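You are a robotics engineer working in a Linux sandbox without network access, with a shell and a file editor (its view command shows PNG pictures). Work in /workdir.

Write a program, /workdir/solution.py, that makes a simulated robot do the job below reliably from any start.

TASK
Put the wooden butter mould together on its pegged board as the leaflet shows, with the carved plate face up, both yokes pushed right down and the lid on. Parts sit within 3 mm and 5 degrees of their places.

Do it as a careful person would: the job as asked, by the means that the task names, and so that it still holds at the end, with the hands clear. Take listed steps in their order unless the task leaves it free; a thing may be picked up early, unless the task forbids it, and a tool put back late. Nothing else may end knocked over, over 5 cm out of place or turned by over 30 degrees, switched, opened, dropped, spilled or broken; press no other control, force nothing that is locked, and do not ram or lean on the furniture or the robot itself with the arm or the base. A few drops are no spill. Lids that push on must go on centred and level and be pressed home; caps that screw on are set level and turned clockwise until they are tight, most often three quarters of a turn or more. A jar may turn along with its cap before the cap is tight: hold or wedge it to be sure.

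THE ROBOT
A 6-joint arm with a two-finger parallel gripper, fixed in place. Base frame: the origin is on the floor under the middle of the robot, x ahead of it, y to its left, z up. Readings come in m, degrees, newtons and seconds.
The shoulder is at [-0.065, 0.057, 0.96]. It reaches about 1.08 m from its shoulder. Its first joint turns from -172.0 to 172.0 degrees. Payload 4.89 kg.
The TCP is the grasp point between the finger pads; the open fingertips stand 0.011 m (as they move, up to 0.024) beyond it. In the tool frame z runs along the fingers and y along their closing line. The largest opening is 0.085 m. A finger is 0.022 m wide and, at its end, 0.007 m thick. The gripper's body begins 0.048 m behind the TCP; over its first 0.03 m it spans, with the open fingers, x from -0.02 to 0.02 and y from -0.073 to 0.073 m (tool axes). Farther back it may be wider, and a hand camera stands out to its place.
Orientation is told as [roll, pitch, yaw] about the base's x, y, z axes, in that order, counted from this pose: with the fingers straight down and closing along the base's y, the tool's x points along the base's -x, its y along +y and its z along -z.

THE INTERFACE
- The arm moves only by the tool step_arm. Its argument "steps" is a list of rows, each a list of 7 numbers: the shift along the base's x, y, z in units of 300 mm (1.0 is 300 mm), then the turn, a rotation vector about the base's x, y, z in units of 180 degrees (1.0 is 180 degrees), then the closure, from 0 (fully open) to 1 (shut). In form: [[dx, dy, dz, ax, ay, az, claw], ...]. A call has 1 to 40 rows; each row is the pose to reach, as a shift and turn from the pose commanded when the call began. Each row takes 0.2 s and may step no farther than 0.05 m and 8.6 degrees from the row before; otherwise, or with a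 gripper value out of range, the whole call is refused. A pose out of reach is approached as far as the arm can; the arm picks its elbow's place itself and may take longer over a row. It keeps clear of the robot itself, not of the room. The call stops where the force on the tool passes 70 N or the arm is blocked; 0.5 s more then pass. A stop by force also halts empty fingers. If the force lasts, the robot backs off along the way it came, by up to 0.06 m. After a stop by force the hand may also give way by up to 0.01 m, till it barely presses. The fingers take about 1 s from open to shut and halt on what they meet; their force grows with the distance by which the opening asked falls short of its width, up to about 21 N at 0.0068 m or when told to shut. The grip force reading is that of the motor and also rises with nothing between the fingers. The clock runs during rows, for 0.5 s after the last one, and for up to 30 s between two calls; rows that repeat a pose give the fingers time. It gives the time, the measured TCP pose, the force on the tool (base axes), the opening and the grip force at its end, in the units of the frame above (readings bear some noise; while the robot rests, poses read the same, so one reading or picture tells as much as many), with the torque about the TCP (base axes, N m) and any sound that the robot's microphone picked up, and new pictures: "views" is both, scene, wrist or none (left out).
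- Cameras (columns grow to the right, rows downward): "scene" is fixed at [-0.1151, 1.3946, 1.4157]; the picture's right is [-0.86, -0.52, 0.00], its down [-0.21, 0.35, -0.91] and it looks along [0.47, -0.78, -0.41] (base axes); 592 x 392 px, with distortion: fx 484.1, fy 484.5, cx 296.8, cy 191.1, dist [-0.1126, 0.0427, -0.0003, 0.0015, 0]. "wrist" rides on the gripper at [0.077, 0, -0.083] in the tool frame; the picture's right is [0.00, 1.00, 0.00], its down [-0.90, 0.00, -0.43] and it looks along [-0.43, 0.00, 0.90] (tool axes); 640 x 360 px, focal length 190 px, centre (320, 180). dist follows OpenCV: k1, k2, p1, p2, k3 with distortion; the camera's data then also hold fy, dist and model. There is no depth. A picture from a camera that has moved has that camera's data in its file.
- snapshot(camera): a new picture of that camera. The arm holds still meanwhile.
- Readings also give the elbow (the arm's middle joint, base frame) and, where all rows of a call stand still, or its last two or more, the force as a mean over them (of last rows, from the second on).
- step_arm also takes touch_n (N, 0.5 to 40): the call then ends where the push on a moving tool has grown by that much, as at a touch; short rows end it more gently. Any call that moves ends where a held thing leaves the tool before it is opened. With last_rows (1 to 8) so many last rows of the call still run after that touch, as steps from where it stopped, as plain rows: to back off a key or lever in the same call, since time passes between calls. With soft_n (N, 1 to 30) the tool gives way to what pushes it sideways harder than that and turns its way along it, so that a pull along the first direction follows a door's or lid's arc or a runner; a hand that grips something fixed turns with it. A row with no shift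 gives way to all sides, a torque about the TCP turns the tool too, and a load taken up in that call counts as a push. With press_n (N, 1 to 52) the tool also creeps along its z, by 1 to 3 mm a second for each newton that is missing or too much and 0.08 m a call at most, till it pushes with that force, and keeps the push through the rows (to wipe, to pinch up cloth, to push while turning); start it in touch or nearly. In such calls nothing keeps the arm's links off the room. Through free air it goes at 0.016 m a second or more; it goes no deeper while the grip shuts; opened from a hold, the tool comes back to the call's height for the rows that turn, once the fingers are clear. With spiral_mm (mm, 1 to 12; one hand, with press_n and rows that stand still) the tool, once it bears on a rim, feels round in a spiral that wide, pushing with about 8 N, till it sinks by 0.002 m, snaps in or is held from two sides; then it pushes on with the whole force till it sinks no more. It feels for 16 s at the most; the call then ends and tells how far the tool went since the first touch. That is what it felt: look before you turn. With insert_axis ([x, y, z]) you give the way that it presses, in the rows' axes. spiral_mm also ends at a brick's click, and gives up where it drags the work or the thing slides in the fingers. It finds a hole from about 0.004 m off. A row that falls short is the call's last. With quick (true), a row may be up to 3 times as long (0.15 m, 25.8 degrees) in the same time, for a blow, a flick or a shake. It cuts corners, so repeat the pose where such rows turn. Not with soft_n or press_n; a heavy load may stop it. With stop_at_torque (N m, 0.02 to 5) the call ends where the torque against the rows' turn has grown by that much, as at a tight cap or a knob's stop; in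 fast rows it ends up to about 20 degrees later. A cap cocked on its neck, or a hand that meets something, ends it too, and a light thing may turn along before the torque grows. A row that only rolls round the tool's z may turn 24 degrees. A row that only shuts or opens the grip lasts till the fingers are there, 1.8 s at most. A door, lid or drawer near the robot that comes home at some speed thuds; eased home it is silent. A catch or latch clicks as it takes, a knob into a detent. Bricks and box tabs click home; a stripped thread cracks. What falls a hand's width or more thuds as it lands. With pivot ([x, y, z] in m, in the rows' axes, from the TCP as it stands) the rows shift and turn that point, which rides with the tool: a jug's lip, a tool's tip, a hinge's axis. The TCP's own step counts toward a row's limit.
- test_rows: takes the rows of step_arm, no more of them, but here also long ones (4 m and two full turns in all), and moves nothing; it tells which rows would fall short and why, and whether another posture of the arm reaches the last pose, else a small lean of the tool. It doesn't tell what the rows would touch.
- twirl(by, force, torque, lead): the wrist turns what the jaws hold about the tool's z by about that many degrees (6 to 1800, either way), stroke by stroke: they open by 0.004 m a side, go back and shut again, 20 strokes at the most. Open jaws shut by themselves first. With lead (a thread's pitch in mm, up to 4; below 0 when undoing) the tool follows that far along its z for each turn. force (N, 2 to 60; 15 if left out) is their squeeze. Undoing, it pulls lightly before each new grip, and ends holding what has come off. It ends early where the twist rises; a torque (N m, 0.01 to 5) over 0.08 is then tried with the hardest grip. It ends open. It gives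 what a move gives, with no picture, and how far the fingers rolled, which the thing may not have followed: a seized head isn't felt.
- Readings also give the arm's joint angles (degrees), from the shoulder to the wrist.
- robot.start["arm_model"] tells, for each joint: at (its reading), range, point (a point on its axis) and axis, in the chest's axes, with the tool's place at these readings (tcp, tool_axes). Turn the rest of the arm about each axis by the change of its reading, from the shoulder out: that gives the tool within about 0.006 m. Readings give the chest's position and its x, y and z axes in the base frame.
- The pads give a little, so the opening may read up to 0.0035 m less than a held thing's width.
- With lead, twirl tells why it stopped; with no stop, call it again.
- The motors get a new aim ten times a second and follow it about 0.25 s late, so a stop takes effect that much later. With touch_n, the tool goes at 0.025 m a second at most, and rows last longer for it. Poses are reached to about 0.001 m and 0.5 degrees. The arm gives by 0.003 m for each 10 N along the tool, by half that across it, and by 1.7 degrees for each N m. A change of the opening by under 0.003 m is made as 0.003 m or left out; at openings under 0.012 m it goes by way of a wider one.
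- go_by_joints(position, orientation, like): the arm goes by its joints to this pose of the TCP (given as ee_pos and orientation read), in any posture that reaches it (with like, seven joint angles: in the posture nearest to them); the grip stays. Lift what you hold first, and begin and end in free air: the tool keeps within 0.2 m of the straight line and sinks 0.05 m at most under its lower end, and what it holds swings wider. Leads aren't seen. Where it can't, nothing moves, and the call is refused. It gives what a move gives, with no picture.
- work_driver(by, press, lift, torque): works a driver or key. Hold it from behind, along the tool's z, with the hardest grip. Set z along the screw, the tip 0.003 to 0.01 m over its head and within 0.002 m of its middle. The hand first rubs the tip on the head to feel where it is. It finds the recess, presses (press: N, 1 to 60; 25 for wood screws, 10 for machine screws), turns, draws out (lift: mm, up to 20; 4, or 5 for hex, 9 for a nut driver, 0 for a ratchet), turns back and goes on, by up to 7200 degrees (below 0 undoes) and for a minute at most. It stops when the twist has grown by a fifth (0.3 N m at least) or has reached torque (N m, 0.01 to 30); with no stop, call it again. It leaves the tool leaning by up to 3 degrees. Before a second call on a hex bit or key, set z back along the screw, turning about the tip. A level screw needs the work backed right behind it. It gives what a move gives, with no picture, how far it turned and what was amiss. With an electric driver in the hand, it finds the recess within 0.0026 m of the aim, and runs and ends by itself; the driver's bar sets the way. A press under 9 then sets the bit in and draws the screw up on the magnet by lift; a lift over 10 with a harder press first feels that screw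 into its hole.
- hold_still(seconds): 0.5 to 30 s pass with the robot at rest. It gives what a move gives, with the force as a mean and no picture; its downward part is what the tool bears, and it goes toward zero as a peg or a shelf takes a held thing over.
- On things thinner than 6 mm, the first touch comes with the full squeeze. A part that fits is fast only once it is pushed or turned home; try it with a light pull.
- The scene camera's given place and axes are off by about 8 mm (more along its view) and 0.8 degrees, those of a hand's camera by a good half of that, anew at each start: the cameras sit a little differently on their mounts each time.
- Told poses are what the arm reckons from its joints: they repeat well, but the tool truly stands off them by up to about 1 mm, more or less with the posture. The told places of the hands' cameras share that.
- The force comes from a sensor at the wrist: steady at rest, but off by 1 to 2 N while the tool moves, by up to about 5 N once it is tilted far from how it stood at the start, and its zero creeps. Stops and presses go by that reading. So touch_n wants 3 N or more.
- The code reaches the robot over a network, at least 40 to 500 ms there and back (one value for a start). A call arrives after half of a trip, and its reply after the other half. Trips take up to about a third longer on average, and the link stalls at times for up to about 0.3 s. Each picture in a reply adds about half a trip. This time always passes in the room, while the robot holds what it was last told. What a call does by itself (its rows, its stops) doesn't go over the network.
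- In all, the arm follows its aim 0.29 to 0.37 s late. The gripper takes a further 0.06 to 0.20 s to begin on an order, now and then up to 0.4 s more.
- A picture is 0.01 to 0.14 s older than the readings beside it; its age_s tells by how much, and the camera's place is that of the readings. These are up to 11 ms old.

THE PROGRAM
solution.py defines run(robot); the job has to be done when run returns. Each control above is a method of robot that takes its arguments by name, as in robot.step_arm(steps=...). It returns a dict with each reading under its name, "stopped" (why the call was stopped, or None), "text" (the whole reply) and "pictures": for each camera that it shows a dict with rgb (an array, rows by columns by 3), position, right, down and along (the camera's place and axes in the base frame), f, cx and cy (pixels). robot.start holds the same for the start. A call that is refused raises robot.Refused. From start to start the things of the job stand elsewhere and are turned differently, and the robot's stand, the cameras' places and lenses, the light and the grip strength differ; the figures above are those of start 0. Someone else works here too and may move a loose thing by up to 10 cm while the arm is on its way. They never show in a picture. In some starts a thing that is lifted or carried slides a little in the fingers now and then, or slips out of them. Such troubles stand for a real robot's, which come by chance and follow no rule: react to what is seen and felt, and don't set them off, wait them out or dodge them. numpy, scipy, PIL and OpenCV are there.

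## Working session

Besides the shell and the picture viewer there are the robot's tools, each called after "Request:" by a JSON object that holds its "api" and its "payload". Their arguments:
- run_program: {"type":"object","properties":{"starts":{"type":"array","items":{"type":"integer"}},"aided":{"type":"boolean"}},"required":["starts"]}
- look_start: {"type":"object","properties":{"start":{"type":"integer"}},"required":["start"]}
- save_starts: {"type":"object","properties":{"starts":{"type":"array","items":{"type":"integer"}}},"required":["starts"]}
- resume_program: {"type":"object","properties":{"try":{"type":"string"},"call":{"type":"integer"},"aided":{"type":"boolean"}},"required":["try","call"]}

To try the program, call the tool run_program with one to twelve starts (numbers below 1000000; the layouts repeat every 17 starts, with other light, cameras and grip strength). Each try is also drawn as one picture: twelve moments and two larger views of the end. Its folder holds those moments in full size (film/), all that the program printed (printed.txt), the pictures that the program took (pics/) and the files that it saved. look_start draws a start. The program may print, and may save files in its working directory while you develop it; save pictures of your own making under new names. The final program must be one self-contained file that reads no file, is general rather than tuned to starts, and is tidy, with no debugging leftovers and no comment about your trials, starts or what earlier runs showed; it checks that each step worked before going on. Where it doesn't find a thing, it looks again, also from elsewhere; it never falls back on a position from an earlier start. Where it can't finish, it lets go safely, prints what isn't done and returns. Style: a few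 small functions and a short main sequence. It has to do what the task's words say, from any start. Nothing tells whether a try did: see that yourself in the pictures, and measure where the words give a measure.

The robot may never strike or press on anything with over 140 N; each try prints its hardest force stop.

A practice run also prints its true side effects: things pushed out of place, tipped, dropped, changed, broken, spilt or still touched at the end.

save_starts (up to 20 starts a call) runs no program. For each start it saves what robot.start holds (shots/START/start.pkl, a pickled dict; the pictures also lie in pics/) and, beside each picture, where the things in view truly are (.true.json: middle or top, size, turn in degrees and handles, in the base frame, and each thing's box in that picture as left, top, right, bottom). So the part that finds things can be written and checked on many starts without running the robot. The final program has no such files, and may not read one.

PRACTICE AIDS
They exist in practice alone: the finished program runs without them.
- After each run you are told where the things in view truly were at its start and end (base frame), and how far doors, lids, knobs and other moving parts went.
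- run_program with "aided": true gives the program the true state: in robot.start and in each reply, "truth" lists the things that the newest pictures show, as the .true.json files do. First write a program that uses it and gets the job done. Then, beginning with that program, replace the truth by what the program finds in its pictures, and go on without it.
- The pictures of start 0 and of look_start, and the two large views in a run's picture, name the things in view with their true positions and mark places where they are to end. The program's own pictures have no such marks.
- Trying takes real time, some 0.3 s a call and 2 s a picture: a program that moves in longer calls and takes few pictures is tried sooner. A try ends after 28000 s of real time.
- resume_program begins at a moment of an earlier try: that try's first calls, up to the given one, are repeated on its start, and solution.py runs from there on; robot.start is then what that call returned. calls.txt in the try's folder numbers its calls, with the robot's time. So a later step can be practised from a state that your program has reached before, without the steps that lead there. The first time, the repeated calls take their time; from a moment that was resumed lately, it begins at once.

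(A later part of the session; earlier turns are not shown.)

```bash
cd /workdir; cat dev/p3_arm.py
```

```text
# ---------------------------------------------------------------- the arm

class Arm:
    """Straight moves to absolute poses, and the arm's reach."""

    JOINTS = [0, 1, 3, 4, 5, 6]
    # Swings of the first joint, and how far the second may then lean back before the elbow nears the robot's mast.
    LEAN_BACK = (5, 25, 100), (-50, -18, -5)

    def __init__(self, robot):
        self.robot = robot
        model = robot.start["arm_model"]
        chest = pose(robot.start["chest position"], np.array(robot.start["chest axes"]).T)
        self.points = apply(chest, model["point"])[self.JOINTS]
        self.axes = np.array(model["axis"])[self.JOINTS] @ chest[:3, :3].T
        self.home_joints = np.array(model["at"])[self.JOINTS]
        self.limits = np.array(model["range"])[self.JOINTS] + [[5, -5], [5, -5], [14, -5], [5, -5], [5, -5], [4, -4]]
        self.home = chest @ pose(model["tcp"], np.array(model["tool_axes"]).T)
        self.base, self.stand = self.points[0] * [1, 1, 0], self.points[0] - 0.16 * UP
        self.claw = 0.0
        self.read(robot.start)
        self.aim = self.tool

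    def read(self, reply):
        self.reply = reply
        self.tool = pose(reply["ee_pos"], turn("xyz", reply["orientation"]) @ FINGERS_DOWN)
        self.joints = np.array(reply["joint angles"])[self.JOINTS]
        self.opening = reply["grip_width"]

    def outward(self, position):
        return unit((position - self.base) * [1, 1, 0])

    def forward(self, joints):
        """The tool's pose, and the joints' axes and places, at these joint angles."""
        motion, axes, points = np.eye(4), [], []
        for point, axis, angle in zip(self.points, self.axes, np.radians(joints - self.home_joints)):
            axes.append(motion[:3, :3] @ axis)
            points.append(apply(motion, point))
            rotation = cv2.Rodrigues(unit(axis) * angle)[0]
            motion = motion @ pose(point - rotation @ point, rotation)
        return motion @ self.home, np.array(axes), np.array(points)

    def solve(self, goal):
        """Joint angles for a tool pose, or None where it is out of easy reach."""
        swing = heading(self.outward(goal[:3, 3])) - 12
        joints = np.array([swing, 25, 90, 115, 90, swing - lean_and_yaw(goal[:3, :3])[1]], float)
        for _ in range(20):
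            tool, axes, points = self.forward(joints)
            error = difference(tool, goal)
            if np.abs(error).max() < 3e-4:
                joints[5] = wrapped(joints[5])
                inside = (joints > self.limits[:, 0]) & (joints < self.limits[:, 1])
                easy = 25 < joints[4] < 155 and joints[1] > np.interp(joints[0], *self.LEAN_BACK)
                return joints if inside.all() and easy else None
            rates = np.hstack([np.cross(axes, tool[:3, 3] - points), axes])
            change = np.degrees(np.linalg.solve(rates @ rates.T + 1e-4 * np.eye(6), rates @ error))
            joints += change * min(1, 25 / np.abs(change).max())
        return None

    def within_reach(self, goal):
        """The goal, drawn towards the middle of the arm's range as far as need be."""
        way = self.outward(goal[:3, 3]) * np.sign(0.55 - np.linalg.norm((goal[:3, 3] - self.base)[:2]))
        drawn = (pose(way * distance) @ goal for distance in np.arange(0, 0.3, 0.02))
        return next((p for p in drawn if self.solve(p) is not None), None)

    def path(self, start, goal, step):
        """Poses from the start to the goal, turning the way that the wrist allows."""
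        (lean0, yaw0), (lean1, yaw1) = lean_and_yaw(start[:3, :3]), lean_and_yaw(goal[:3, :3])
        swing = wrapped(heading(self.outward(goal[:3, 3])) - heading(self.outward(start[:3, 3])))
        twist = wrapped(yaw1 - yaw0)
        if abs(twist) + abs(swing) > 5:
            rolls = [self.solve(end) for end in (start, goal)]
            rolls = [self.joints[5] if joints is None else joints[5] for joints in rolls]
            twist += 360 * round((swing + rolls[0] - rolls[1] - twist) / 360)
        shift = goal[:3, 3] - start[:3, 3]
        angle = np.hypot(twist, np.degrees(np.linalg.norm(lean1 - lean0)))
        count = int(max(1, np.ceil(np.linalg.norm(shift) / step), np.ceil(angle / 7)))
        return [pose(start[:3, 3] + t * shift,
                     from_rotvec(lean0 + t * (lean1 - lean0)) @ tool_rotation(yaw0 + t * twist))
                for t in np.linspace(0, 1, count + 1)[1:]]

    def follow(self, poses, settle=1, **options):
        """Go through these poses.  Tells whether the arm got to the last one unhindered."""
        while poses:
            batch, poses = poses[:22], poses[22:]
            rows = [[*(difference(self.aim, p) / np.repeat([0.3, np.pi], 3)).tolist(), self.claw] for p in batch]
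            self.read(self.robot.step_arm(steps=rows + rows[-1:] * (0 if poses else settle), **options))
            line = unit(batch[-1][:3, 3] - self.aim[:3, 3])
            if "out of reach" in self.reply["text"] or (self.reply["stopped"] and "touch_n" not in options):
                self.aim = self.tool
                return False
            if self.reply["stopped"]:
                self.aim = pose(line * (line @ (self.tool[:3, 3] - batch[-1][:3, 3]))) @ batch[-1]
                return False
            self.aim = batch[-1]
        return True

    def hindrance(self):
        reason = self.reply["stopped"]
        return Trouble(f"the arm was {reason}") if reason else OutOfReach("a pose is out of reach")

    def go(self, poses, settle=1, **options):
        if not self.follow(poses, settle, **options):
            raise self.hindrance()

    def move(self, goal, step=0.04, settle=1):
        self.go(self.path(self.aim, goal, step), settle)

    def feel(self, goal, force=5.0, step=0.005):
        """Go slowly towards the goal.  Tells whether the tool touched something."""
        touched = not self.follow(self.path(self.aim, goal, step), settle=0, touch_n=force)
        if touched and "as was asked" not in (self.reply["stopped"] or ""):
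            raise self.hindrance()
        return touched

    def feel_round(self):
        """Press lightly and circle until the held part sinks.  Gives how far it sank."""
        height = self.tool[2, 3]
        self.read(self.robot.step_arm(steps=[[0.0] * 6 + [self.claw]] * 3, press_n=8, spiral_mm=4))
        self.aim = self.tool
        return height - self.tool[2, 3]

    def rub(self, shift):
        """Press down lightly and move sideways."""
        self.go(self.path(self.aim, pose(shift) @ self.aim, 0.01), press_n=5, insert_axis=[0, 0, -1])
        self.aim = self.tool

    def true_up(self, goal, tolerance):
        """Bring the tool's yaw within this many degrees of the goal's.  Tiny turns only work with a run-up."""
        bias = 0.0
        for attempt in range(8):
            error = np.degrees(difference(self.tool, goal)[5])
            trace("yaw", round(error, 2))
            if abs(error) < tolerance:
                return
            bias += 0.4 * error * (attempt > 0)
            self.go([pose(self.aim[:3, 3], turn("z", angle) @ goal[:3, :3])
                     for angle in (bias + 1.5 * BOTH[attempt % 2], bias)])

    def land(self, goal, tip, run_up):
        """Bring this point of the tool exactly over its goal.  Tiny shifts only work with a run-up."""
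        aim = pose(goal[:3, 3], self.aim[:3, :3])
        for attempt in range(7):
            error = (apply(goal, tip) - apply(self.tool, tip)) * [1, 1, 0]
            trace("creep", np.r_[error, difference(self.tool, goal)[3:]])
            if attempt and np.linalg.norm(error) < (0.2 + 0.03 * attempt) * MM:
                return
            aim = pose(error * (0, 0.9, 0.6)[min(attempt, 2)]) @ aim
            self.go([pose(run_up) @ aim, aim])

    def grip(self, opening):
        self.claw = float(np.clip(1 - opening / FULL_OPENING, 0, 1))
        self.follow([self.aim], settle=2)

    def retreat(self, distance, way=backed_off):
        """Draw the hand back, along its fingers unless told otherwise, as far as the arm reaches."""
        steps = [way(self.aim, d) for d in np.arange(distance, 0, -0.012)[::-1]]
        with contextlib.suppress(OutOfReach):
            self.go([p for p in steps if self.solve(p) is not None], settle=2)
        if exceeds(difference(self.aim, self.tool), spread(1.3, 1.3, 1.3, 0.7, 0.7, 0.7)):
            trace("resync", np.round(difference(self.aim, self.tool) / spread(1, 1, 1, 1, 1, 1), 1))
            self.aim = self.tool
```

```bash
cd /workdir; cat dev/p4_bench.py
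```

```text
# ---------------------------------------------------------------- the bench

GOOD_FIT, FAIR_FIT = 0.72, 0.6
SLIGHTLY = spread(1, 1, 0.3, 0, 0, 0.6)
SOMEWHAT = spread(5, 5, 0.5, 0, 0, 3)
HOLDER_FLOOR = 0.010
PARTS_TOP = 0.10


def filled_holder(name, shape, holder, yaw):
    """Two like parts standing face to face in their holder."""
    twins = [Thing(name, shape, pose(rotation=turn("z", yaw + flip)) @ pose([0, -0.029, HOLDER_FLOOR]))
             for flip in (0, 180)]
    return twins + [Thing("holder", holder)]


def mark(group, found):
    for thing in group:
        thing.found = found


class Bench:
    """The robot and what it knows of the table.  Things that move together form a group."""

    def __init__(self, robot):
        self.robot, self.arm, self.mount = robot, Arm(robot), np.eye(4)
        self.views = [View(robot.start["pictures"]["wrist"], self.arm.tool, self.arm.opening, self.mount)]
        self.camera_in_hand = inverse(self.arm.tool) @ self.views[0].told
        self.table = Table(self.views, self.arm.base)
        self.mould, self.leaflet = [Thing("board", BOARD)], Thing("leaflet", LEAFLET)
        self.groups = [self.mould, [Thing("lid", LID)], [Thing("plate", PLATE)],
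                       filled_holder("long side", SIDE, LONG_HOLDER, 0), filled_holder("end", END, SHORT_HOLDER, 90),
                       [Thing("yoke", YOKE)], [Thing("yoke", YOKE)]]
        self.held, self.as_gripped, self.in_hand, self.held_fit = None, None, None, 0.0
        self.calibrated = False

    def others(self, *things):
        """All things whose places are known, but for these and the one in the hand."""
        return [t for t in [self.leaflet, *itertools.chain(*self.groups)] if t.found and t not in (self.held, *things)]

    def set_apart(self, thing):
        for group in self.groups:
            group[:] = [t for t in group if t is not thing]
        self.groups = [group for group in self.groups if group] + [[thing]]
        thing.handled = True

    def lose(self, part, reason):
        """Note that a part has to be searched for.  Gives the trouble to raise."""
        self.set_apart(part)
        part.found = False
        return Lost(f"the {part.name} {reason}")

    def look(self):
        picture = self.robot.snapshot(camera="wrist")["pictures"]["wrist"]
        view = View(picture, camera_pose(picture) @ inverse(self.camera_in_hand), self.arm.opening, self.mount)
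        trace("view", view)
        if self.held:
            self.gauge_held(view)
            view.blank(view.clear, self.held.skin, margin=2)
        return view

    def gauge_held(self, view):
        """Measure how the part lies in the hand.  The clearest picture counts, unless the part has since slid."""
        part, twist, fits = self.held, 2 if self.held.shape is LID else 0.3, []
        pads = view.tool @ pose([0, 0, fingertip(view.opening) - 0.008])
        for sigma in ((0.8, 0.8, 0.2, 0.05, 0.08, twist), (0.6, 0.8, 5, 0.05, 0.1, twist),
                      (5, 0.8, 5, 0.1, 5, 2 * twist)):
            part.pose = view.tool @ self.in_hand
            score = self.refit([view], [part], spread(*sigma), frame=pads)
            fits.append((score - 0.05 * len(fits), score, part.pose))
        (_, steady, unmoved), (_, score, place) = fits[0], max(fits, key=lambda f: f[0])
        trace("slid", *[round(f[1], 2) for f in fits], np.round(difference(inverse(view.tool) @ unmoved, inverse(view.tool) @ place) / spread(1, 1, 1, 1, 1, 1), 1))
        slide = difference(unmoved, place)
        if score > self.held_fit or (score > GOOD_FIT and slide[2] < MM and exceeds(slide, spread(2, 2, 2, 2, 2, 2))):
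            self.in_hand, self.held_fit = inverse(view.tool) @ place, score
        elif steady < 0.5:
            self.held_fit = steady
        part.pose = view.tool @ self.in_hand
        trace("in hand", self.in_hand)

    def refit(self, views, things, sigma, **options):
        score = fit(views, things, self.others(*things), sigma, **options)
        trace("fit", things, score)
        return score

    def refit_mould(self, views):
        """Fit the mould, or else the board alone.  Tells whether the parts on the board are still in place."""
        if self.refit(views, self.mould, SOMEWHAT) > GOOD_FIT:
            return True
        board = Thing("board", BOARD, self.mould[0].pose)
        if fit(views, [board], self.others(self.mould[0]), SOMEWHAT) < FAIR_FIT:
            raise Lost("the board is not where it was")
        shift_group(self.mould, board.pose)
        return False

    # ------------------------------------------------------------ keeping clear

    def gap(self, tool, opening, ignore=(), load=None):
        """The least distance from the hand, and from a load (shape, pose in the hand), to the things."""
        near = [t.skin for t in self.others(*ignore) if np.linalg.norm(t.centre - tool[:3, 3]) < 0.55]
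        points = apply(inverse(tool), np.vstack([*near, UP * 9]))
        gap = hand_distance(points, opening)
        return min(gap, load[0].distance(apply(inverse(load[1]), points))) if load else gap

    def headroom(self, tool, opening, load=None):
        """How high the lowest point of the hand, or of its load, is above the table."""
        points = np.vstack([hand_points(opening), apply(load[1], load[0].skin)]) if load else hand_points(opening)
        return apply(tool, points)[:, 2].min() - self.table.height

    def wrist_is_clear(self, tool):
        """Whether the arm reaches this pose with its wrist clear of walls, table, things and the robot's stand."""
        joints = self.arm.solve(tool)
        if joints is None:
            return False
        wrist = np.vstack([self.arm.forward(joints)[2][3:], apply(tool, [0, 0, -0.24])])
        things = np.vstack([t.skin[::7] for t in self.others()] + [UP * 9])
        return (min(self.table.inset(point) for point in wrist) > 0.05 and wrist[:, 2].min() > self.table.height + 0.08
                and np.linalg.norm(things[:, None] - wrist, axis=2).min() > 0.075
                and np.linalg.norm(wrist - self.arm.stand, axis=1).min() > 0.26)

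    @property
    def load(self):
        return (self.held.shape, self.in_hand) if self.held else None

    def is_free(self, tool, margin=0.015):
        return self.gap(tool, self.arm.opening, load=self.load) > margin

    def travel(self, goal, step=0.04):
        """Go up, across above the parts and down to the goal."""
        arm = self.arm
        for headroom in PARTS_TOP + np.arange(0.012, 0.25, 0.03):
            ends = [arm.within_reach(raised(p, max(0, headroom - self.headroom(p, arm.opening, self.load))))
                    for p in (arm.aim, goal)]
            if any(end is None for end in ends):
                break
            across = arm.path(*ends, step)
            if all(self.headroom(p, arm.opening, self.load) > PARTS_TOP and self.is_free(p) for p in across[::2]):
                return arm.go(arm.path(arm.aim, ends[0], step) + across + arm.path(ends[1], goal, step), settle=2)
        raise Trouble("there is no clear way for the hand")

    def look_from(self, goals, margin=0.025):
        """Pictures from those of these poses that are reachable and clear."""
        views = []
        for goal in map(self.arm.within_reach, goals):
            if goal is not None and self.is_free(goal, margin) and self.wrist_is_clear(goal):
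                with contextlib.suppress(OutOfReach):
                    self.travel(goal)
                    views.append(self.look())
        return views

    # ------------------------------------------------------------ finding things

    def survey(self, round_number=0):
        """Pictures of the whole table, from other places in each round."""
        table, twist = self.table, (0, 45, -45)[round_number % 3]
        height = 0.32 + 0.06 * bool(self.held)
        spots = [(-0.14, 0.27), (-0.14, 0), (-0.14, -0.27), (0.08, -0.27), (0.08, 0), (0.08, 0.27)]
        spots = [apply(table.pose, [x - 0.08 * bool(twist), y, height]) for x, y in spots]
        if np.linalg.norm(spots[-1] - self.arm.aim[:3, 3]) < np.linalg.norm(spots[0] - self.arm.aim[:3, 3]):
            spots.reverse()
        return self.look_from(pose(spot, tool_rotation(table.yaw + twist)) for spot in spots)

    def find_table(self):
        arm = self.arm
        arm.retreat(TABLE_GUESS + 0.32 - arm.aim[2, 3], raised)
        for twist in (0, 60, -60):
            middle = self.table.middle
            yaw = heading(arm.outward(middle)) + twist
            self.views += self.look_from([pose(middle + 0.32 * UP, tool_rotation(yaw))])
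            self.table = Table(self.views, arm.base)

    def calibrate(self, views):
        """Find the camera's true mount and the table's height from views all round the board."""
        board = self.mould[0]
        azimuth = heading(self.arm.outward(board.centre)) - 12
        angles = ((0, 0, 0.26), (-90, 0, 0.21), (-90, 25, 0.23), (0, 25, 0.23), (90, 25, 0.23), (90, 0, 0.21))
        close = self.look_from(self.aimed_at(board.centre, azimuth + yaw, *rest) for yaw, *rest in angles)
        if len(close) < 3 or self.refit(close, self.mould, spread(8, 8, 3, 0, 0, 2),
                                        mount_sigma=spread(4, 4, 6, 0.5, 0.5, 0.5)) < GOOD_FIT:
            self.mount[:] = np.eye(4)
            return False
        for view in close + views:
            view.clear = view.beside_the_hand()
        seen = [view for view in views if support([view], self.mould, []) > 0.5]
        self.refit(close + seen, self.mould, spread(1, 1, 1, 0, 0, 0.5), mount_sigma=spread(1, 1, 1, 0.3, 0.3, 0.3))
        self.table = Table(self.views + views, self.arm.base, board.pose[2, 3])
        return True

    def aimed_at(self, target, yaw, forward, distance):
        """A tool pose from which the target shows above the fingers."""
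        rotation = tool_rotation(yaw, forward)
        return pose(target - rotation @ (self.camera_in_hand[:3, 3] + distance * np.array([-0.31, 0, 0.95])), rotation)

    def get_bearings(self):
        """Find the table, the leaflet and the board, and calibrate the camera on the board."""
        self.find_table()
        for round_number in range(3):
            views = self.survey(round_number)
            self.table = Table(self.views + views, self.arm.base)
            self.leaflet.pose, self.leaflet.found = locate_leaflet(views, self.table), True
            score = search(views, self.mould, [self.leaflet], self.table.corners(), [(np.eye(3), self.table.height)], 2)
            if score > 0.4 and self.calibrate(views):
                self.mould[0].found = self.calibrated = True
                return views
        raise Trouble("the board was not found")

    def find(self, views, group):
        """Search the table for a group that stands or lies level.  A part that was handled may have fallen over."""
        lead, height = group[0], self.table.height
        in_holder = lead.shape in (SIDE, END)
        rests = [(np.eye(3), height + HOLDER_FLOOR)] * in_holder
        if len(group) == 1 or not in_holder:
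            rests += [(np.eye(3), height)]
        if lead.handled:
            rests += [(turn(axis, angle), height) for axis, angle in (("x", 90), ("x", -90), ("y", 90), ("x", 180))]
        score = search(views, group, self.others(*group), self.table.corners(), rests)
        trace("fit", group, score)
        return score

    def look_round(self, views, part):
        """Search for a part round its last place, from close by.  Gives the support and the pose."""
        spot = np.r_[part.centre[:2], self.table.height]
        azimuth = heading(self.arm.outward(spot)) - 12
        views = sorted(views, key=lambda view: np.linalg.norm(view.camera[:3, 3] - spot))[:2] + self.look_from(
            self.aimed_at(spot + 0.04 * UP, azimuth + yaw, 20, 0.26) for yaw in (-120, -40, 40, 120))
        score = search_anyhow(views, part, self.others(part), spot, 0.05)
        if is_reversed(views, part):
            part.reverse()
        trace("hunted", part, score)
        return score, part.pose

    def hunt(self, views, part):
        """Search for a part that has slipped or been pushed: round its last place first, then all over the table."""
        last, finds = part.pose, [self.look_round(views, part)]
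        if finds[0][0] < 0.85 and self.find(views, [part]) > FAIR_FIT:
            finds.append(self.look_round(views, part))
        score, place = max(finds, key=lambda pair: pair[0])
        part.found = score > GOOD_FIT
        part.pose = place if part.found else last

    def take_stock(self, views=None):
        """Check where all things are, and search for those that are new or have moved."""
        for round_number in range(3):
            views = views if views and not round_number else self.survey(round_number)
            self.leaflet.pose = locate_leaflet(views, self.table)
            known = [group for group in self.groups if group[0].found and group[0] is not self.held]
            for group in known:
                self.refit(views, group, SOMEWHAT)
            for part in [group[0] for group in self.groups if group[0].handled and not group[0].found]:
                self.hunt(views, part)
            for group in known:
                mark(group, any(support(views, some, self.others(*some)) > GOOD_FIT for some in (group, group[:1])))
            for group in [group for group in self.groups if not (group[0].handled or group[0].found)]:
                mark(group, self.find(views, group) > GOOD_FIT)
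            if all(group[0].found for group in self.groups):
                return
```

```bash
cd /workdir; head -c 29000 dev/p5_job.py
```

```text
# ---------------------------------------------------------------- taking hold

# The width that is gripped, and the height of the fingertips on the part.
GRIPS = {PLATE: (0.054, 0.004), SIDE: (0.012, 0.047), END: (0.012, 0.042), YOKE: (0.014, 0.026), LID: (0.030, 0.030)}


class Hold:
    """A way to grip a part: the tool's pose in the part's frame, and the openings."""

    def __init__(self, tips, approach, closing, width, margin=0.024):
        axes = np.array([np.cross(closing, approach), closing, approach], float).T
        self.pose = pose(tips - fingertip(width) * axes[:, 2], axes)
        self.width, self.open = width, min(width + margin, FULL_OPENING)


def upright_holds(shape, depth=None):
    """The holds from above.  For cramped parts the fingers open less and go no deeper than this."""
    (width, height), margin = GRIPS[shape], 0.024
    if depth:
        height, margin = max(height, shape.skin[:, 2].max() - depth), 0.009
    return [Hold(UP * height, -UP, [0, side, 0], width, margin) for side in BOTH]


def is_workable(bench, part, tool, width, opening):
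    """Whether the hand can come to this pose and grip the part there without touching anything else."""
    way = [backed_off(tool, distance) for distance in (0, 0.03, 0.06)]
    return (bench.headroom(tool, width) > 1.5 * MM and all(bench.wrist_is_clear(p) for p in way[::2])
            and all(bench.gap(p, opening, [part]) > 1.5 * MM for p in way))


def sight(bench, part, sigma):
    """Take a picture and fit the part to it."""
    views = [bench.look()]
    if bench.refit(views, [part], sigma) < FAIR_FIT or (part.shape is PLATE and is_reversed(views, part)):
        raise bench.lose(part, "does not lie as it did")


def approach(bench, part, hold):
    """Bring the fingers near the part, and see that it is still where it was."""
    bench.arm.grip(hold.open)
    bench.travel(backed_off(part.pose @ hold.pose, 0.06))
    sight(bench, part, SOMEWHAT)
    bench.arm.move(backed_off(part.pose @ hold.pose, 0.045), settle=0)


def take(bench, part, hold):
    """Grip the part and lift it a little."""
    arm = bench.arm
    approach(bench, part, hold)
    part.missed_grips += 1
    if arm.feel(part.pose @ hold.pose, 4):
        raise bench.lose(part, "is not clear of the fingers")
    sight(bench, part, SLIGHTLY * 0.7)
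    arm.move(part.pose @ hold.pose, settle=0)
    arm.grip(0)
    if abs(arm.opening - hold.width) > 0.004:
        arm.grip(hold.open)
        raise bench.lose(part, "is not between the fingers")
    bench.set_apart(part)
    part.missed_grips = 0
    # The pads centre the part between them and lay its flat faces along theirs.
    meant = inverse(hold.pose)
    slip = difference(meant, inverse(arm.tool) @ part.pose) * [1, 0, 1, 0, 1, part.shape is LID]
    bench.held, bench.held_fit = part, 0.0
    bench.in_hand = bench.as_gripped = pose(meant[:3, 3] + slip[:3], from_rotvec(slip[3:]) @ meant[:3, :3])
    arm.move(raised(arm.aim, 0.016), step=0.008, settle=0)
    arm.move(backed_off(arm.aim, 0.02), step=0.015, settle=0)


def let_go(bench, margin):
    """Open the fingers by this margin and draw them clear of the part."""
    arm, skin = bench.arm, apply(bench.in_hand, bench.held.shape.skin)
    depth = fingertip(arm.opening) - skin[np.abs(skin[:, 0]) < 0.02, 2].min(initial=0)
    bench.held.pose = arm.tool @ bench.in_hand
    bench.held = None
    arm.grip(arm.opening + margin)
    arm.retreat(max(0.045, depth + 0.015))


# ---------------------------------------------------------------- setting parts up

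def resting(shape, up, spot=np.zeros(3), yaw=0.0):
    """The pose of a shape that stands on this spot with this one of its axes pointing up."""
    edge = np.eye(3)[int(abs(up[0]) > 0.5)]
    rotation = turn("z", yaw) @ np.array([edge, np.cross(up, edge), up])
    return pose(spot - rotation @ shape.centre + UP * (shape.centre @ up - (shape.skin @ up).min()), rotation)


def upward_axis(place):
    """The axis of a part, with its sign, that points most nearly up."""
    index = np.abs(place[2, :3]).argmax()
    return np.eye(3)[index] * np.sign(place[2, index])


def leaning_holds(shape, up, closing, new_up):
    """Holds that can turn the part about the closing line until new_up points up, each with how poor a grip it is."""
    along = np.cross(closing, up)
    length, height, width = np.abs([along, up, closing]) @ shape.size
    pad = lattice(np.linspace(-0.009, 0.009, 5), [0], -np.arange(0.002, 0.03, 0.004)).reshape(-1, 3)
    leans = (along @ new_up) * np.array([45, 35, 55]) if along @ new_up else [0, 20, -20, 40, -40]
    for lean, side in itertools.product(np.radians(leans), BOTH):
        lowest = 0.003 + 0.011 * abs(np.sin(lean))
        heights = np.unique(np.linspace(lowest, max(lowest, 0.9 * height), 7))
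        for x, z in itertools.product(np.linspace(-0.4, 0.4, 9) * length, heights):
            hold = Hold(shape.centre + x * along + (z - height / 2) * up, -np.cos(lean) * up - np.sin(lean) * along,
                        side * closing, width)
            contact = (apply(hold.pose, pad + UP * fingertip(width)) - shape.centre) @ np.array([along, up]).T
            contact = contact[(np.abs(contact) < [length / 2, height / 2]).all(1)]
            if (len(contact) > 2 and hand_distance(apply(inverse(hold.pose), shape.skin), hold.open) > 2 * MM
                    and apply(resting(shape, new_up) @ hold.pose, hand_points(width))[:, 2].min() > 2 * MM):
                yield (np.linalg.norm(contact.mean(0)) + 0.025) / min(len(contact), 20) ** 0.5, hold


@functools.cache
def handlings(shape, up, turning):
    """Good holds, each with the axis that it brings up: by a quarter turn towards upright, or by no turn."""
    up, (x, y, z) = np.array(up), np.eye(3)
    if not turning:
        ways = [(axis, up) for axis in (x, y, z) if not axis @ up and axis @ shape.size < 0.082]
    elif up[1]:
        ways = [(x, z)] if shape is END else [(z, x), (z, -x)]
    else:
        ways = [(y, x), (y, -x)] if up[2] < 0 else [(y, z)] * bool(up[0])
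    rated = [(poorness, hold, new_up) for closing, new_up in ways
             for poorness, hold in leaning_holds(shape, up, closing, new_up)]
    return [(hold, new_up) for _, hold, new_up in sorted(rated, key=lambda entry: entry[0])[:60]]


def is_handy(bench, part, place):
    """Whether a part in this place can be gripped for its next step."""
    turns = handlings(part.shape, tuple(upward_axis(place)), True)[:8]
    return any(is_workable(bench, part, place @ hold.pose, hold.width, hold.open + 0.01)
               for hold in [hold for hold, _ in turns] or upright_holds(part.shape))


def free_places_on_table(bench, part, up, in_hand, width):
    """Clear places within easy reach where the hand can stand the part with this axis up."""
    table = bench.table
    spots = apply(table.pose, lattice(*[np.arange(0.14 - h, h - 0.14, 0.05) for h in table.half], [0]).reshape(-1, 3))
    things = np.vstack([t.skin[::11] for t in bench.others(part)])
    room = np.linalg.norm(spots[:, None, :2] - things[:, :2], axis=2).min(1)
    stretch = np.abs(np.linalg.norm((spots - bench.arm.base)[:, :2], axis=1) - 0.62)
    for spot in spots[np.argsort(stretch - 3 * np.minimum(room, 0.16))[:16]]:
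        for yaw in heading(bench.arm.outward(spot)) + np.array([0, 180, 90, -90, 45, -45, 135, -135]):
            place = resting(part.shape, up, spot, yaw)
            tool = raised(place, 0.008) @ inverse(in_hand)
            if (is_workable(bench, part, tool, width, width + 0.02)
                    and bench.gap(tool, width, [part], (part.shape, in_hand)) > 0.04):
                yield place


def handy_place(bench, part, up, in_hand, width):
    return next((p for p in free_places_on_table(bench, part, up, in_hand, width) if is_handy(bench, part, p)), None)


def set_down(bench, place):
    """Stand the held part in this place on the table."""
    arm, part = bench.arm, bench.held
    bench.travel(raised(place @ inverse(bench.in_hand), 0.05), step=0.025)
    bench.look()
    goal = place @ inverse(bench.in_hand)
    arm.move(raised(goal, 0.03))
    arm.feel(raised(goal, -0.012), 3.5, step=0.003)
    let_go(bench, 0.016)
    part.pose = place


def free_the_hand(bench):
    """Put a held part down on a clear place, upright if the hand allows."""
    if bench.held:
        for up in (UP, upward_axis(bench.arm.tool @ bench.in_hand), *np.eye(3), *-np.eye(3)):
            for place in free_places_on_table(bench, bench.held, up, bench.in_hand, bench.arm.opening):
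                return set_down(bench, place)
        raise Trouble(f"there is no room to put the {bench.held.name} down")


def rearrange(bench, part, turning):
    """Carry the part to a handier place, with or without a quarter turn.  Tells whether there was a way."""
    options = ((hold, up) for hold, up in handlings(part.shape, tuple(upward_axis(part.pose)), turning)
               if is_workable(bench, part, part.pose @ hold.pose, hold.width, hold.open))
    for hold, up in itertools.islice(options, 6):
        place = handy_place(bench, part, up, inverse(hold.pose), hold.width)
        if place is not None:
            trace("rearrange", part.name, upward_axis(part.pose), up, np.round(place[:2, 3], 2))
            take(bench, part, hold)
            set_down(bench, place)
            return True
    return False


def free_lanes(bench, part):
    """Level shifts that push nothing else: first those to a handy place, then those that only end in the clear."""
    things = np.vstack([t.skin for t in bench.others(part)])
    things = things[(things[:, 2] > part.skin[:, 2].min() + 2 * MM) & (np.abs(things - part.centre).max(1) < 0.35)]
    things, lanes = apply(inverse(part.pose), np.vstack([things, UP * 9])), []
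    for length, angle in itertools.product((0.05, 0.09, 0.13, 0.18, 0.26), (*range(0, 360, 10), 4, 176, 184, 356)):
        lane = length * part.level_frame[:3, :3] @ turn("z", angle)[:, 0]
        gaps = [part.shape.distance(things - t * lane @ part.pose[:3, :3]) for t in np.linspace(0, 1, 13)]
        inset = bench.table.inset(part.centre + lane)
        if min(gaps) > min(gaps[0], 3 * MM) - MM and inset > 0.12:
            lanes.append((gaps[-1] < 0.02, length - 2 * min(inset, 0.35) - 10 * min(*gaps[2:], 0.01), lane))
    lanes = [(is_handy(bench, part, pose(lane) @ part.pose), crowded, lane)
             for crowded, _, lane in sorted(lanes, key=lambda entry: entry[:2])[:60]]
    return [lane for handy, crowded, lane in sorted(lanes, key=lambda entry: not entry[0]) if handy or not crowded]


def ways_to_drag(bench, part):
    """The free lanes; but a part that leans in a holder's slot is only tipped back, or the holder would come along."""
    holders = [t for t in bench.others(part) if t.name == "holder"]
    if any(holder.shape.distance(apply(inverse(holder.pose), part.skin)) < -3 * MM for holder in holders):
        lean = part.pose[:3, :3] @ upward_axis(part.pose) * [1, 1, 0]
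        return [-0.025 * unit(lean)] * bool(np.linalg.norm(lean) > 0.1)
    return free_lanes(bench, part)


def drag(bench, part):
    """Put the fingertips on top of a part that cannot be gripped, and slide it.  Tells whether there was a way."""
    arm, back = bench.arm, inverse(part.pose)
    top = np.r_[part.centre[:2], part.skin[np.linalg.norm((part.skin - part.centre)[:, :2], axis=1) < 0.013, 2].max()]
    holds = []
    for forward, twist in itertools.product((0, 25, 40, 50), (0, 25, -25, 90, -90)):
        _, closing, fingers = (back[:3, :3] @ tool_rotation(heading(arm.outward(top)) + twist, forward)).T
        holds.append(Hold(apply(back, top + UP * 0.011 * np.sin(np.radians(forward))), fingers, closing, 0.0))
    for lane, hold in itertools.product(ways_to_drag(bench, part), holds):
        if all(is_workable(bench, part, pose(t * lane) @ part.pose @ hold.pose, 0.0, hold.open) for t in (0, 0.5, 1)):
            trace("drag", part.name, np.round(lane, 2))
            approach(bench, part, hold)
            arm.move(raised(part.pose @ hold.pose, 0.015))
            if not arm.feel(raised(arm.aim, -0.025), 4):
                raise bench.lose(part, "is not under the fingers")
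            bench.set_apart(part)
            arm.rub(lane)
            arm.retreat(0.05)
            part.pose, part.missed_grips = pose(lane) @ part.pose, 0
            return True
    return False


def make_room(bench, part):
    """Carry away the nearest loose part that is in this one's way.  Tells whether there was one."""
    gaps = {other: part.shape.distance(apply(inverse(part.pose), other.skin))
            for other in bench.others(part, *bench.mould) if other.shape in GRIPS}
    return any(rearrange(bench, other, False) for other in sorted(gaps, key=gaps.get) if gaps[other] < 0.035)


# ---------------------------------------------------------------- fitting parts in

# A part's place on the board: its turn, its distance from the middle and its height,
# and how far above this place it first meets the mould.
PLACES = {PLATE: (0, 0, 0.022, 0.008), SIDE: (0, 0.034, 0.012, 0.026), END: (90, 0.071, 0.022, 0.062),
          YOKE: (90, 0.094, 0.060, 0.024), LID: (0, 0, 0.072, 0.012)}
ORDER = (PLATE, SIDE, SIDE, END, END, YOKE, YOKE, LID)
PRESSED_HOME = (YOKE, LID)
MOST_STEPS, MOST_SETBACKS = 100, 18


def places(shape):
    yaw, offset, height, _ = PLACES[shape]
    return [pose(rotation=turn("z", yaw + flip)) @ pose([0, -offset, height], turn("z", spin))
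            for flip in (0, 180)[:1 + bool(offset)] for spin in (0, 180)[:1 + shape.symmetric]]


def free_places(bench, shape):
    taken = [apply(inverse(bench.mould[0].pose), t.pose[:3, 3]) for t in bench.mould if t.shape is shape]
    return [p for p in places(shape) if all(np.linalg.norm(p[:3, 3] - spot) > 0.02 for spot in taken)]


def wrist_roll(bench, part, tool, width, opening):
    """How far the wrist is rolled at this pose; without end where the hand cannot work there."""
    return abs(bench.arm.solve(tool)[5]) if is_workable(bench, part, tool, width, opening) else np.inf


def best_place(bench, part, in_hand, width):
    """The wrist's roll at the free place that it serves most easily, and that place."""
    board = bench.mould[0].pose
    return min(((wrist_roll(bench, part, board @ p @ inverse(in_hand), width, width + 0.002), p)
                for p in free_places(bench, part.shape)), key=lambda pair: pair[0])


def take_upright(bench, parts, depths):
    """Take one of these parts by the hold that suits its place best.  Tells whether there was a way."""
    for depth in (None, *depths):
        options = [(wrist_roll(bench, part, part.pose @ hold.pose, hold.width, hold.open)
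                    + best_place(bench, part, inverse(hold.pose), hold.width)[0], part, hold)
                   for part in parts if part.pose[2, 2] > 0.6 for hold in upright_holds(part.shape, depth)]
        options = [option for option in options if np.isfinite(option[0])]
        if options:
            trace("upright", depth)
            take(bench, *min(options, key=lambda option: option[0])[1:])
            return True
    return False


def fetch(bench, shape):
    """Take up a part of this shape, or else make one ready to be taken up.  A part that has strayed comes first."""
    parts = [t for t in bench.others(*bench.mould) if t.shape is shape]
    if not parts:
        raise Lost("the next part is not in sight")
    first = [part for part in parts if part.handled] or parts
    if not (any(part.missed_grips > 1 and drag(bench, part) for part in first)
            or take_upright(bench, first, [0.015])
            or any(rearrange(bench, p, True) or rearrange(bench, p, False) or make_room(bench, p) for p in first)
            or (not is_cluttered(bench) and take_upright(bench, parts, [0.015, 0.007]))
            or any(drag(bench, part) for part in first)):
        raise Trouble(f"the hand cannot get at the {first[0].name}")


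def measured(bench, views, thing, shape, sigma, least_fit=0.0):
    """The pose of a thing on the mould, going by the edges of this shape alone."""
    stand_in = Thing(thing.name, shape, thing.pose)
    score = fit(views, [stand_in], bench.others(thing), sigma, frame=thing.pose)
    trace("local", round(score, 2), np.round(difference(np.eye(4), inverse(thing.pose) @ stand_in.pose) / spread(1, 1, 1, 1, 1, 1), 2))
    if score < least_fit:
        raise Trouble(f"the {thing.name} does not look as it should")
    return stand_in.pose


def exact_place(bench, views, shape, place):
    """The place in the base frame.  Ends and yokes go by the grooves and notches, since the sides have play."""
    board = bench.mould[0]
    if shape in (PLATE, SIDE):
        shift_group(bench.mould, measured(bench, views, board, BOARD, SLIGHTLY))
    place = board.pose @ place
    if shape not in (END, YOKE):
        return place
    crossings = []
    for side in (part for part in bench.mould if part.shape is SIDE):
        station = apply(inverse(side.pose), place[:3, 3]) * [1, 0, 0]
        near = SIDE.with_edges((SIDE.middles - station) @ unit(station) > -0.014)
        crossings.append(apply(measured(bench, views, side, near, spread(1, 1, 0.3, 0, 0, 0), FAIR_FIT), station))
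    a, b = crossings
    return pose([*(a + b)[:2] / 2, place[2, 3]], turn("z", heading((b - a) * np.sign((b - a) @ place[:3, 0]))))


def measure_place(bench, place):
    """Look at the held part and its place from both sides.  Gives that place in the base frame."""
    part, board = bench.held, bench.mould[0]
    hover = raised(board.pose @ place @ inverse(bench.in_hand), PLACES[part.shape][3] + 0.045)
    away = hover[:3, 1] * (1 if hover[:3, 1] @ (hover[:3, 3] - board.centre) > 0 else -1)
    shifts = [0.11 * away + 0.03 * UP, *(0.025 * side * away - 0.02 * hover[:3, 0] for side in (1, -1))]
    bench.held_fit = 0.0
    views = bench.look_from([pose(shift) @ hover for shift in shifts], margin=0.012)
    if len(views) < 2 or bench.held_fit < FAIR_FIT:
        raise Trouble(f"the {part.name} could not be measured in the hand")
    if not bench.refit_mould(views[-2:]):
        raise Trouble("the mould does not look as it should")
    return exact_place(bench, views[-2:], part.shape, place)


def lower_into_place(bench, place, entry):
    """Line the part up just above the rim and feel it down, circling where it catches.  Tells whether it went in."""
    arm, shape, goal = bench.arm, bench.held.shape, place @ inverse(bench.in_hand)
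    run_up = 0.003 * (goal[:3, 0] + goal[:3, 1] + UP)
    slack = 0.0035 if shape in PRESSED_HOME else 0.002

    def height(in_hand=None):
        return (arm.tool @ (bench.in_hand if in_hand is None else in_hand))[2, 3] - place[2, 3]

    arm.move(raised(goal, entry + 0.022), step=0.015)
    arm.true_up(goal, np.degrees(0.45 * MM / shape.size[0]))
    if arm.feel(pose(goal[:3, 3] + run_up + UP * (entry + 0.004), arm.aim[:3, :3]), 4):
        return False
    arm.land(raised(goal, entry + 0.003), bench.in_hand[:3, 3], run_up)
    arm.feel(raised(arm.aim, -height() - 0.006), 4, step=0.0022)
    trace("short", difference(goal, arm.tool))
    for _ in range(3):
        if slack < height() < 0.009:
            bench.look()
        # A long side is too narrow for the camera to tell a slide in the fingers from a catch at one end.
        if height(bench.as_gripped if shape is SIDE else None) < slack or arm.feel_round() < 0.002:
            break
    trace("short", difference(goal, arm.tool))
    return height() < slack + MM


def seat(bench):
    """Bring the held part to its place and put it in."""
    arm, part = bench.arm, bench.held
    entry = PLACES[part.shape][3]
    for _ in range(2):
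        roll, place = best_place(bench, part, bench.in_hand, arm.opening)
        if not np.isfinite(roll):
            raise Trouble(f"the hand cannot bring the {part.name} to its place")
        if lower_into_place(bench, measure_place(bench, place), entry):
            let_go(bench, 0.008)
            part.pose = bench.mould[0].pose @ place
            bench.groups.remove([part])
            bench.mould.append(part)
            return
        arm.retreat(entry + 0.02)
    raise Trouble(f"the {part.name} does not go in")


def press_home(bench, part):
    """Push on the part's top with shut fingers."""
    arm = bench.arm
    goal = pose(apply(part.pose, UP * part.shape.skin[:, 2].max()) + UP * fingertip(0), arm.aim[:3, :3])
    arm.grip(0)
    arm.move(raised(goal, 0.012))
    arm.feel(raised(goal, -0.02), force=30, step=0.003)
    trace("pressed", difference(goal, arm.tool))
    arm.retreat(0.03)


def sits_right(bench, views, part):
    """Measure a part on the mould, and tell whether it is in its place."""
    place, middle = part.pose, pose(part.shape.centre)
    score = bench.refit(views, [part], spread(1, 1, 3, 1.5, 1.5, 0.7))
    off = difference(place @ middle, part.pose @ middle)
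    trace("off", off, round(score, 2))
    if score < FAIR_FIT or np.hypot(*off[:2]) > 2.3 * MM or exceeds(off, spread(3, 3, 2, 3, 3, 3)):
        return False
    part.pose = place
    return True


def view_mould(bench):
    """Look at the mould along and across."""
    arm, board = bench.arm, bench.mould[0]
    arm.grip(FULL_OPENING)
    facing, yaw = heading(arm.outward(board.centre)) - 12, lean_and_yaw(arm.aim[:3, :3])[1]
    first = facing - (facing - heading(board.pose[:3, 0])) % 90
    middle = apply(board.pose, [0, 0, 0.6 * max(t.skin[:, 2].max() - board.pose[2, 3] for t in bench.mould)])
    views = bench.look_from(bench.aimed_at(middle, angle, 15, 0.2)
                            for angle in sorted((first, first + 90), key=lambda a: abs(wrapped(a - yaw))))
    bench.refit_mould(views)
    shift_group(bench.mould, measured(bench, views, board, BOARD, SLIGHTLY))
    return views


def leans_out(bench, views, side):
    place = measured(bench, views, side, SIDE, spread(0.4, 0.3, 0.2, 2.5, 0, 0.1))
    return apply(inverse(side.pose) @ place, UP * SIDE.size[2])[1] < -1.8 * MM


def straighten(bench, side):
    """Squeeze a side that is wedged aslant in its slot upright again."""
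    arm = bench.arm
    hold = min(upright_holds(SIDE), key=lambda h: wrist_roll(bench, side, side.pose @ h.pose, h.width, h.open))
    arm.grip(hold.open)
    bench.travel(backed_off(side.pose @ hold.pose, 0.045))
    if not arm.feel(backed_off(side.pose @ hold.pose, 0.008), 4):
        arm.grip(0)
        arm.grip(hold.open)
    arm.retreat(0.045)


def is_cluttered(bench):
    """Whether a loose part lies on the board or on the mould."""
    back = inverse(bench.mould[0].pose)
    return any(BOARD.distance(apply(back, t.skin) * [1, 1, 0]) <= 0 for t in bench.others(*bench.mould) if t.handled)


def inspect(bench):
    """Check the mould, once nothing else lies on it.  A part on top that does not sit right no longer counts to it."""
    if len(bench.mould) == 1 or bench.held or is_cluttered(bench):
        return
    views = view_mould(bench)
    unlocked = missing(bench).count(YOKE) == 2
    for side in [part for part in bench.mould if unlocked and part.shape is SIDE and leans_out(bench, views, part)]:
        straighten(bench, side)
        views = view_mould(bench)
    for part in [part for part in bench.mould[:0:-1] if part.shape in (bench.mould[-1].shape, YOKE)]:
        if not sits_right(bench, views, part):
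            raise bench.lose(part, "does not sit right")


# ---------------------------------------------------------------- the job

def missing(bench):
    """The shapes still to go in, in the leaflet's order."""
    shapes = list(ORDER)
    for part in bench.mould[1:]:
        shapes.remove(part.shape)
    return shapes


def next_step(bench):
    """Put the next part in, or else get it ready for that."""
    if not bench.held:
        fetch(bench, missing(bench)[0])
    if bench.held:
        part = bench.held
        seat(bench)
        if part.shape in PRESSED_HOME:
            press_home(bench, part)
    inspect(bench)


def get_clear(bench):
    """Draw back, and note if the hand has lost its part."""
    arm = bench.arm
    if bench.held:
        arm.grip(0)
        if arm.opening < 0.006:
            bench.held.pose = arm.tool @ bench.in_hand
            bench.held.found, bench.held = False, None
    arm.retreat(0.05, backed_off if bench.wrist_is_clear(backed_off(arm.aim, 0.05)) else raised)
    if not bench.held:
        arm.grip(FULL_OPENING)


def recover(bench, trouble):
    """Find everything again, and put a held part down for a fresh grip unless only the mould has moved."""
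    get_clear(bench)
    bench.take_stock(None if bench.calibrated else bench.get_bearings())
    if not isinstance(trouble, Lost):
        free_the_hand(bench)
    inspect(bench)


def assemble(bench):
    """Work through the parts, starting afresh after each setback.  Tells whether the mould is complete."""
    trouble, setbacks = Lost("nothing has been found yet"), 0
    for _ in range(MOST_STEPS):
        try:
            if trouble:
                recover(bench, trouble)
            else:
                next_step(bench)
            trouble = None
        except (Trouble, bench.robot.Refused) as error:
            print(f"Setback: {error}.")
            trouble, setbacks = error, setbacks + 1
        if not (trouble or missing(bench)) or setbacks > MOST_SETBACKS:
            break
    return not (trouble or missing(bench))


def report(bench):
    names = {PLATE: "carved plate", SIDE: "long side", END: "end", YOKE: "yoke", LID: "lid"}
    left = [names[shape] for shape in missing(bench)]
    print(f"Not done. Still to be fitted: {', '.join(left)}." if left else "Not done: the mould could not be checked.")


def run(robot):
    bench = Bench(robot)
    trace("bench", bench)
    done = assemble(bench)
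    for step in (get_clear, free_the_hand):
        with contextlib.suppress(Trouble, robot.Refused):
            step(bench)
    if done:
        print("The butter mould is assembled.")
    else:
        report(bench)
```

```bash
cd /workdir; cat dev/hooks.py | head -80; ls runs/027_start50 runs/027_start50/pics | head -30; ls runs | wc -l; ls runs | tr '\n' ' '; cat dev/replay.py
```

```text
# ======== practice hooks
import pickle, traceback, time
KNOWN=('time_s','ee_pos','orientation','ft_force','moment','grip_width','grasp_force','joint angles','elbow',"joints allow a turn about the tool's z of",'chest position','chest axes','mean force')
CALLS=[]; LOG=[]; CTX={}
_print=print; OUT=[]
def print(*a,quiet=False):
    OUT.append(' '.join(map(str,a))); open('trace.txt','w').write('\n'.join(OUT)+'\n')
    if not OUT[-1].startswith(' '): _print(*a)
def _f(d): return ' '.join(f'{v:.2f}' for v in np.r_[d[:3]*1e3,np.degrees(d[3:])])
def trace(kind,*a):
    b=CTX.get('bench')
    if kind=='bench': CTX['bench']=a[0]
    elif kind=='view':
        v=a[0]; LOG.append(dict(pic=CTX['pic'],tool=v.tool,opening=v.opening,mount=v.mount.copy(),held=b.held and b.held.name,fits=[],
            things=[(t.name,SHAPES.index(t.shape),t.pose.copy(),t is b.held) for t in b.others()+[b.held]*bool(b.held)]))
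        if b.held: LOG[-1]['things'][-1]=(b.held.name,SHAPES.index(b.held.shape),v.tool@b.in_hand,True)
    elif kind=='fit':
        ts,q=a; p=ts[0].pose
        if LOG: LOG[-1]['fits'].append(([(t.name,SHAPES.index(t.shape),t.pose.copy()) for t in ts],q))
        print(f'  [{len(LOG)-1}] fit {ts[0].name}x{len(ts)} {q:.2f} at {np.round(p[:3,3]*1e3,1).tolist()} yaw {heading(p[:3,0]):.2f} up {np.round(p[2,:3],2).tolist()}')
    elif kind=='hunted':
        t,q=a; trace('fit',[t],q); T=[x for x in CTX.get('truth',[]) if t.name.split()[-1] in x['name'] and 'holder' not in x['name']]
        c=apply(t.pose,(t.shape.skin.min(0)+t.shape.skin.max(0))/2)
        print(f'     HUNTED [{len(LOG)-1}] {t.name} {q:.2f} at {np.round(c*1e3).tolist()} up {np.round(t.pose[2,:3],2).tolist()} off',min([round(np.linalg.norm(np.array(x['centre'])-c)*1e3,1) for x in T] or [None]))
    elif kind=='in hand': print('     in hand',np.round(a[0][:3,3]*1e3,2).tolist(),np.round((np.degrees(Rotation.from_matrix(a[0][:3,:3]@np.diag([1,-1,-1.])).as_euler('xyz'))+90)%180-90,2).tolist())
    elif kind in('creep','off'): print('    ',kind,_f(a[0]),*a[1:])
    elif kind in('short','pressed'): print('    ',kind,np.round(b.arm.tool[:3,:3].T@a[0][:3]*[1e3,1e3,-1e3],1).tolist(),b.arm.reply['ft_force'],b.arm.reply['moment'])
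    else: print('    ',kind,*a)
SHAPES=[BOARD,PLATE,SIDE,END,YOKE,LID,LONG_HOLDER,SHORT_HOLDER,LEAFLET]
DROPS={}; RNG=np.random.default_rng()
class Spy:
    def __init__(s,r): s.r=r; s.n=0
    def __getattr__(s,k):
        f=getattr(s.r,k)
        if not callable(f) or k=='Refused': return f
        def g(**kw):
            b=CTX.get('bench'); fall=False
            if DROPS and k=='step_arm' and b and b.held:
                t=b.held
                if not hasattr(t,'fuse'): t.fuse=RNG.choice([1,2,2,2,2,3,4,5]) if RNG.random()<DROPS.get(t.name,0) else -1
                fall=t.fuse==0; t.fuse-=1
                if fall:
                    rows=kw['steps']; i=RNG.integers(len(rows)); rows=(rows+rows[-1:]*3)[:i+3]
                    kw=dict(steps=rows[:i]+[x[:6]+[max(0.0,1-(b.arm.opening+0.012)/FULL_OPENING)] for x in rows[i:]])
            r=f(**kw); s.n+=1
            if fall: r=dict(r,stopped=f'practice drop of {t.name} at {r["ee_pos"]}')
            if k=='snapshot' and 'truth' in r: CTX['truth']=r['truth']
            if k=='snapshot':
                p=dict(r['pictures']['wrist']); p['rgb']=cv2.imencode('.png',p['rgb'])[1]; p['call']=s.n; CTX['pic']=p
            else:
                CALLS.append((s.n,k,{a:b for a,b in kw.items() if a!='steps'},len(kw.get('steps',[])),r['text']))
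                extra=[l for l in r['text'].split('\n') if l.split(':')[0] not in KNOWN and 'as much as was asked' not in l and 'since the first touch' not in l and 'sank and bears' not in l]
                if extra: print('  !! call',s.n,extra,r['ee_pos'],r['grip_width'])
            CTX['time']=r.get('time_s',CTX.get('time'))
            return r
        return g
_run=run
def run(robot):
    spy=Spy(robot); t0=time.process_time()
    try: _run(spy)
    except Exception: print(traceback.format_exc()[-900:])
    print('calls',spy.n,'pictures',len(LOG),'robot time',CTX.get('time'),'cpu',round(time.process_time()-t0))
    pickle.dump(LOG,open('log.pkl','wb')); pickle.dump(CALLS,open('calls.pkl','wb'))
def _look_from(self,goals,margin=0.025):
    views=[]
    for g0 in goals:
        goal=self.arm.within_reach(g0)
        if goal is not None and self.is_free(goal,margin) and self.wrist_is_clear(goal):
            try: self.travel(goal); views.append(self.look())
            except OutOfReach: print('     skipped view OUT OF REACH')
        else:
            near=goal is not None and self.others() and min(self.others(),key=lambda t:self.gap(goal,self.arm.opening,[o for o in self.others() if o is not t],self.load)).name
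            print('     skipped view',np.round(g0[:3,3],3).tolist(),goal is not None and (round(self.gap(goal,self.arm.opening,load=self.load),4),near,self.wrist_is_clear(goal),np.round(self.arm.solve(goal)).tolist()))
    return views
Bench.look_from=_look_from
runs/027_start50:
calls.pkl
calls.txt
film
film.png
log.pkl
pics
printed.txt
solution.py
trace.txt

runs/027_start50/pics:
000_scene.json
000_scene.png
000_wrist.json
000_wrist.png
006_wrist.json
006_wrist.png
008_wrist.json
008_wrist.png
011_wrist.json
011_wrist.png
013_wrist.json
013_wrist.png
016_wrist.json
016_wrist.png
018_wrist.json
018_wrist.png
021_wrist.json
021_wrist.png
111
002_start1 003_start12 004_start5 005_start5 006_start0 006_start1 006_start2 006_start3 006_start4 006_start5 006_start6 006_start7 006_start8 007_start5 008_start5 009_start0 010_start0 011_start0 012_start18 012_start19 012_start20 012_start21 013_start18 014_start18 014_start19 014_start22 014_start23 015_start24 015_start25 015_start26 015_start27 015_start28 016_start24 017_start24 018_start24 019_start29 019_start30 019_start31 019_start32 019_start33 019_start37 019_start42 020_start0 020_start2 020_start4 020_start6 021_start2 022_start0 022_start2 022_start4 022_start7 023_start7 024_start43 024_start44 024_start45 024_start46 024_start47 024_start48 026_start48 027_start49 027_start50 027_start51 027_start52 027_start53 027_start54 028_start1 028_start2 028_start3 028_start5 028_start6 028_start8 029_start8 030_start10 030_start11 030_start12 030_start13 030_start6 030_start9 031_start14 031_start15 031_start16 031_start3 032_start1 033_start1 034_start5 034_start9 035_start55 035_start56 035_start57 035_start58 035_start59 035_start60 036_start60 037_start60 038_start60 039_start60 040_start60 041_start12 041_start13 041_start14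 041_start7 042_start13 043_start61 043_start62 043_start63 043_start64 043_start65 043_start66 045_start63 046_start63 047_start63 """replay.py RUN NPICS: run the dev build on the recorded pictures with an ideal arm"""
import sys,glob,json,pickle;sys.path.insert(0,'.')
import solution as S
from solution import *
run=sys.argv[1]; st=int(run.split('start')[1]); N=int(sys.argv[2])
fs=sorted(glob.glob(f'runs/{run}/pics/*_wrist.json'))[1:]
class Done(BaseException): pass
class R:
    Refused=type('Refused',(Exception,),{})
    start=pickle.load(open(f'shots/{st}/start.pkl','rb')); n=0
    def reply(s,T,w):
        b=S.CTX['bench']; j=b.arm.solve(T); j=b.arm.joints if j is None else j
        return {'ee_pos':T[:3,3].tolist(),'orientation':Rotation.from_matrix(T[:3,:3]@FINGERS_DOWN).as_euler('xyz',degrees=True).tolist(),'joint angles':np.insert(j,2,0),'grip_width':w,'stopped':None,'text':'','ft_force':[0]*3,'moment':[0]*3}
    def step_arm(s,steps,**k):
        b=S.CTX['bench']; r=np.array(steps[-1]); T=pose(b.arm.aim[:3,3]+r[:3]*.3,from_rotvec(r[3:6]*np.pi)@b.arm.aim[:3,:3]); w=(1-r[6])*.085
        if r[6]==1: w=b.arm.opening if b.held else max(0,b.arm.opening-0.0245)
        return s.reply(T,w)
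    def snapshot(s,camera):
        if s.n>=N: raise Done
        f=fs[s.n]; s.n+=1; p=json.load(open(f)); p['rgb']=cv2.imread(f[:-4]+'png')[...,::-1].copy()
        b=S.CTX['bench']; d=np.linalg.norm((b.arm.tool@b.camera_in_hand)[:3,3]-p['position'])
        if d>0.004: S.print(f'     DIVERGES by {d:.3f} at {s.n-1}')
        return {'pictures':{'wrist':p}}
try: S._run(S.Spy(R()))
except Done: pass
pickle.dump(S.LOG,open('log.pkl','wb'))
```

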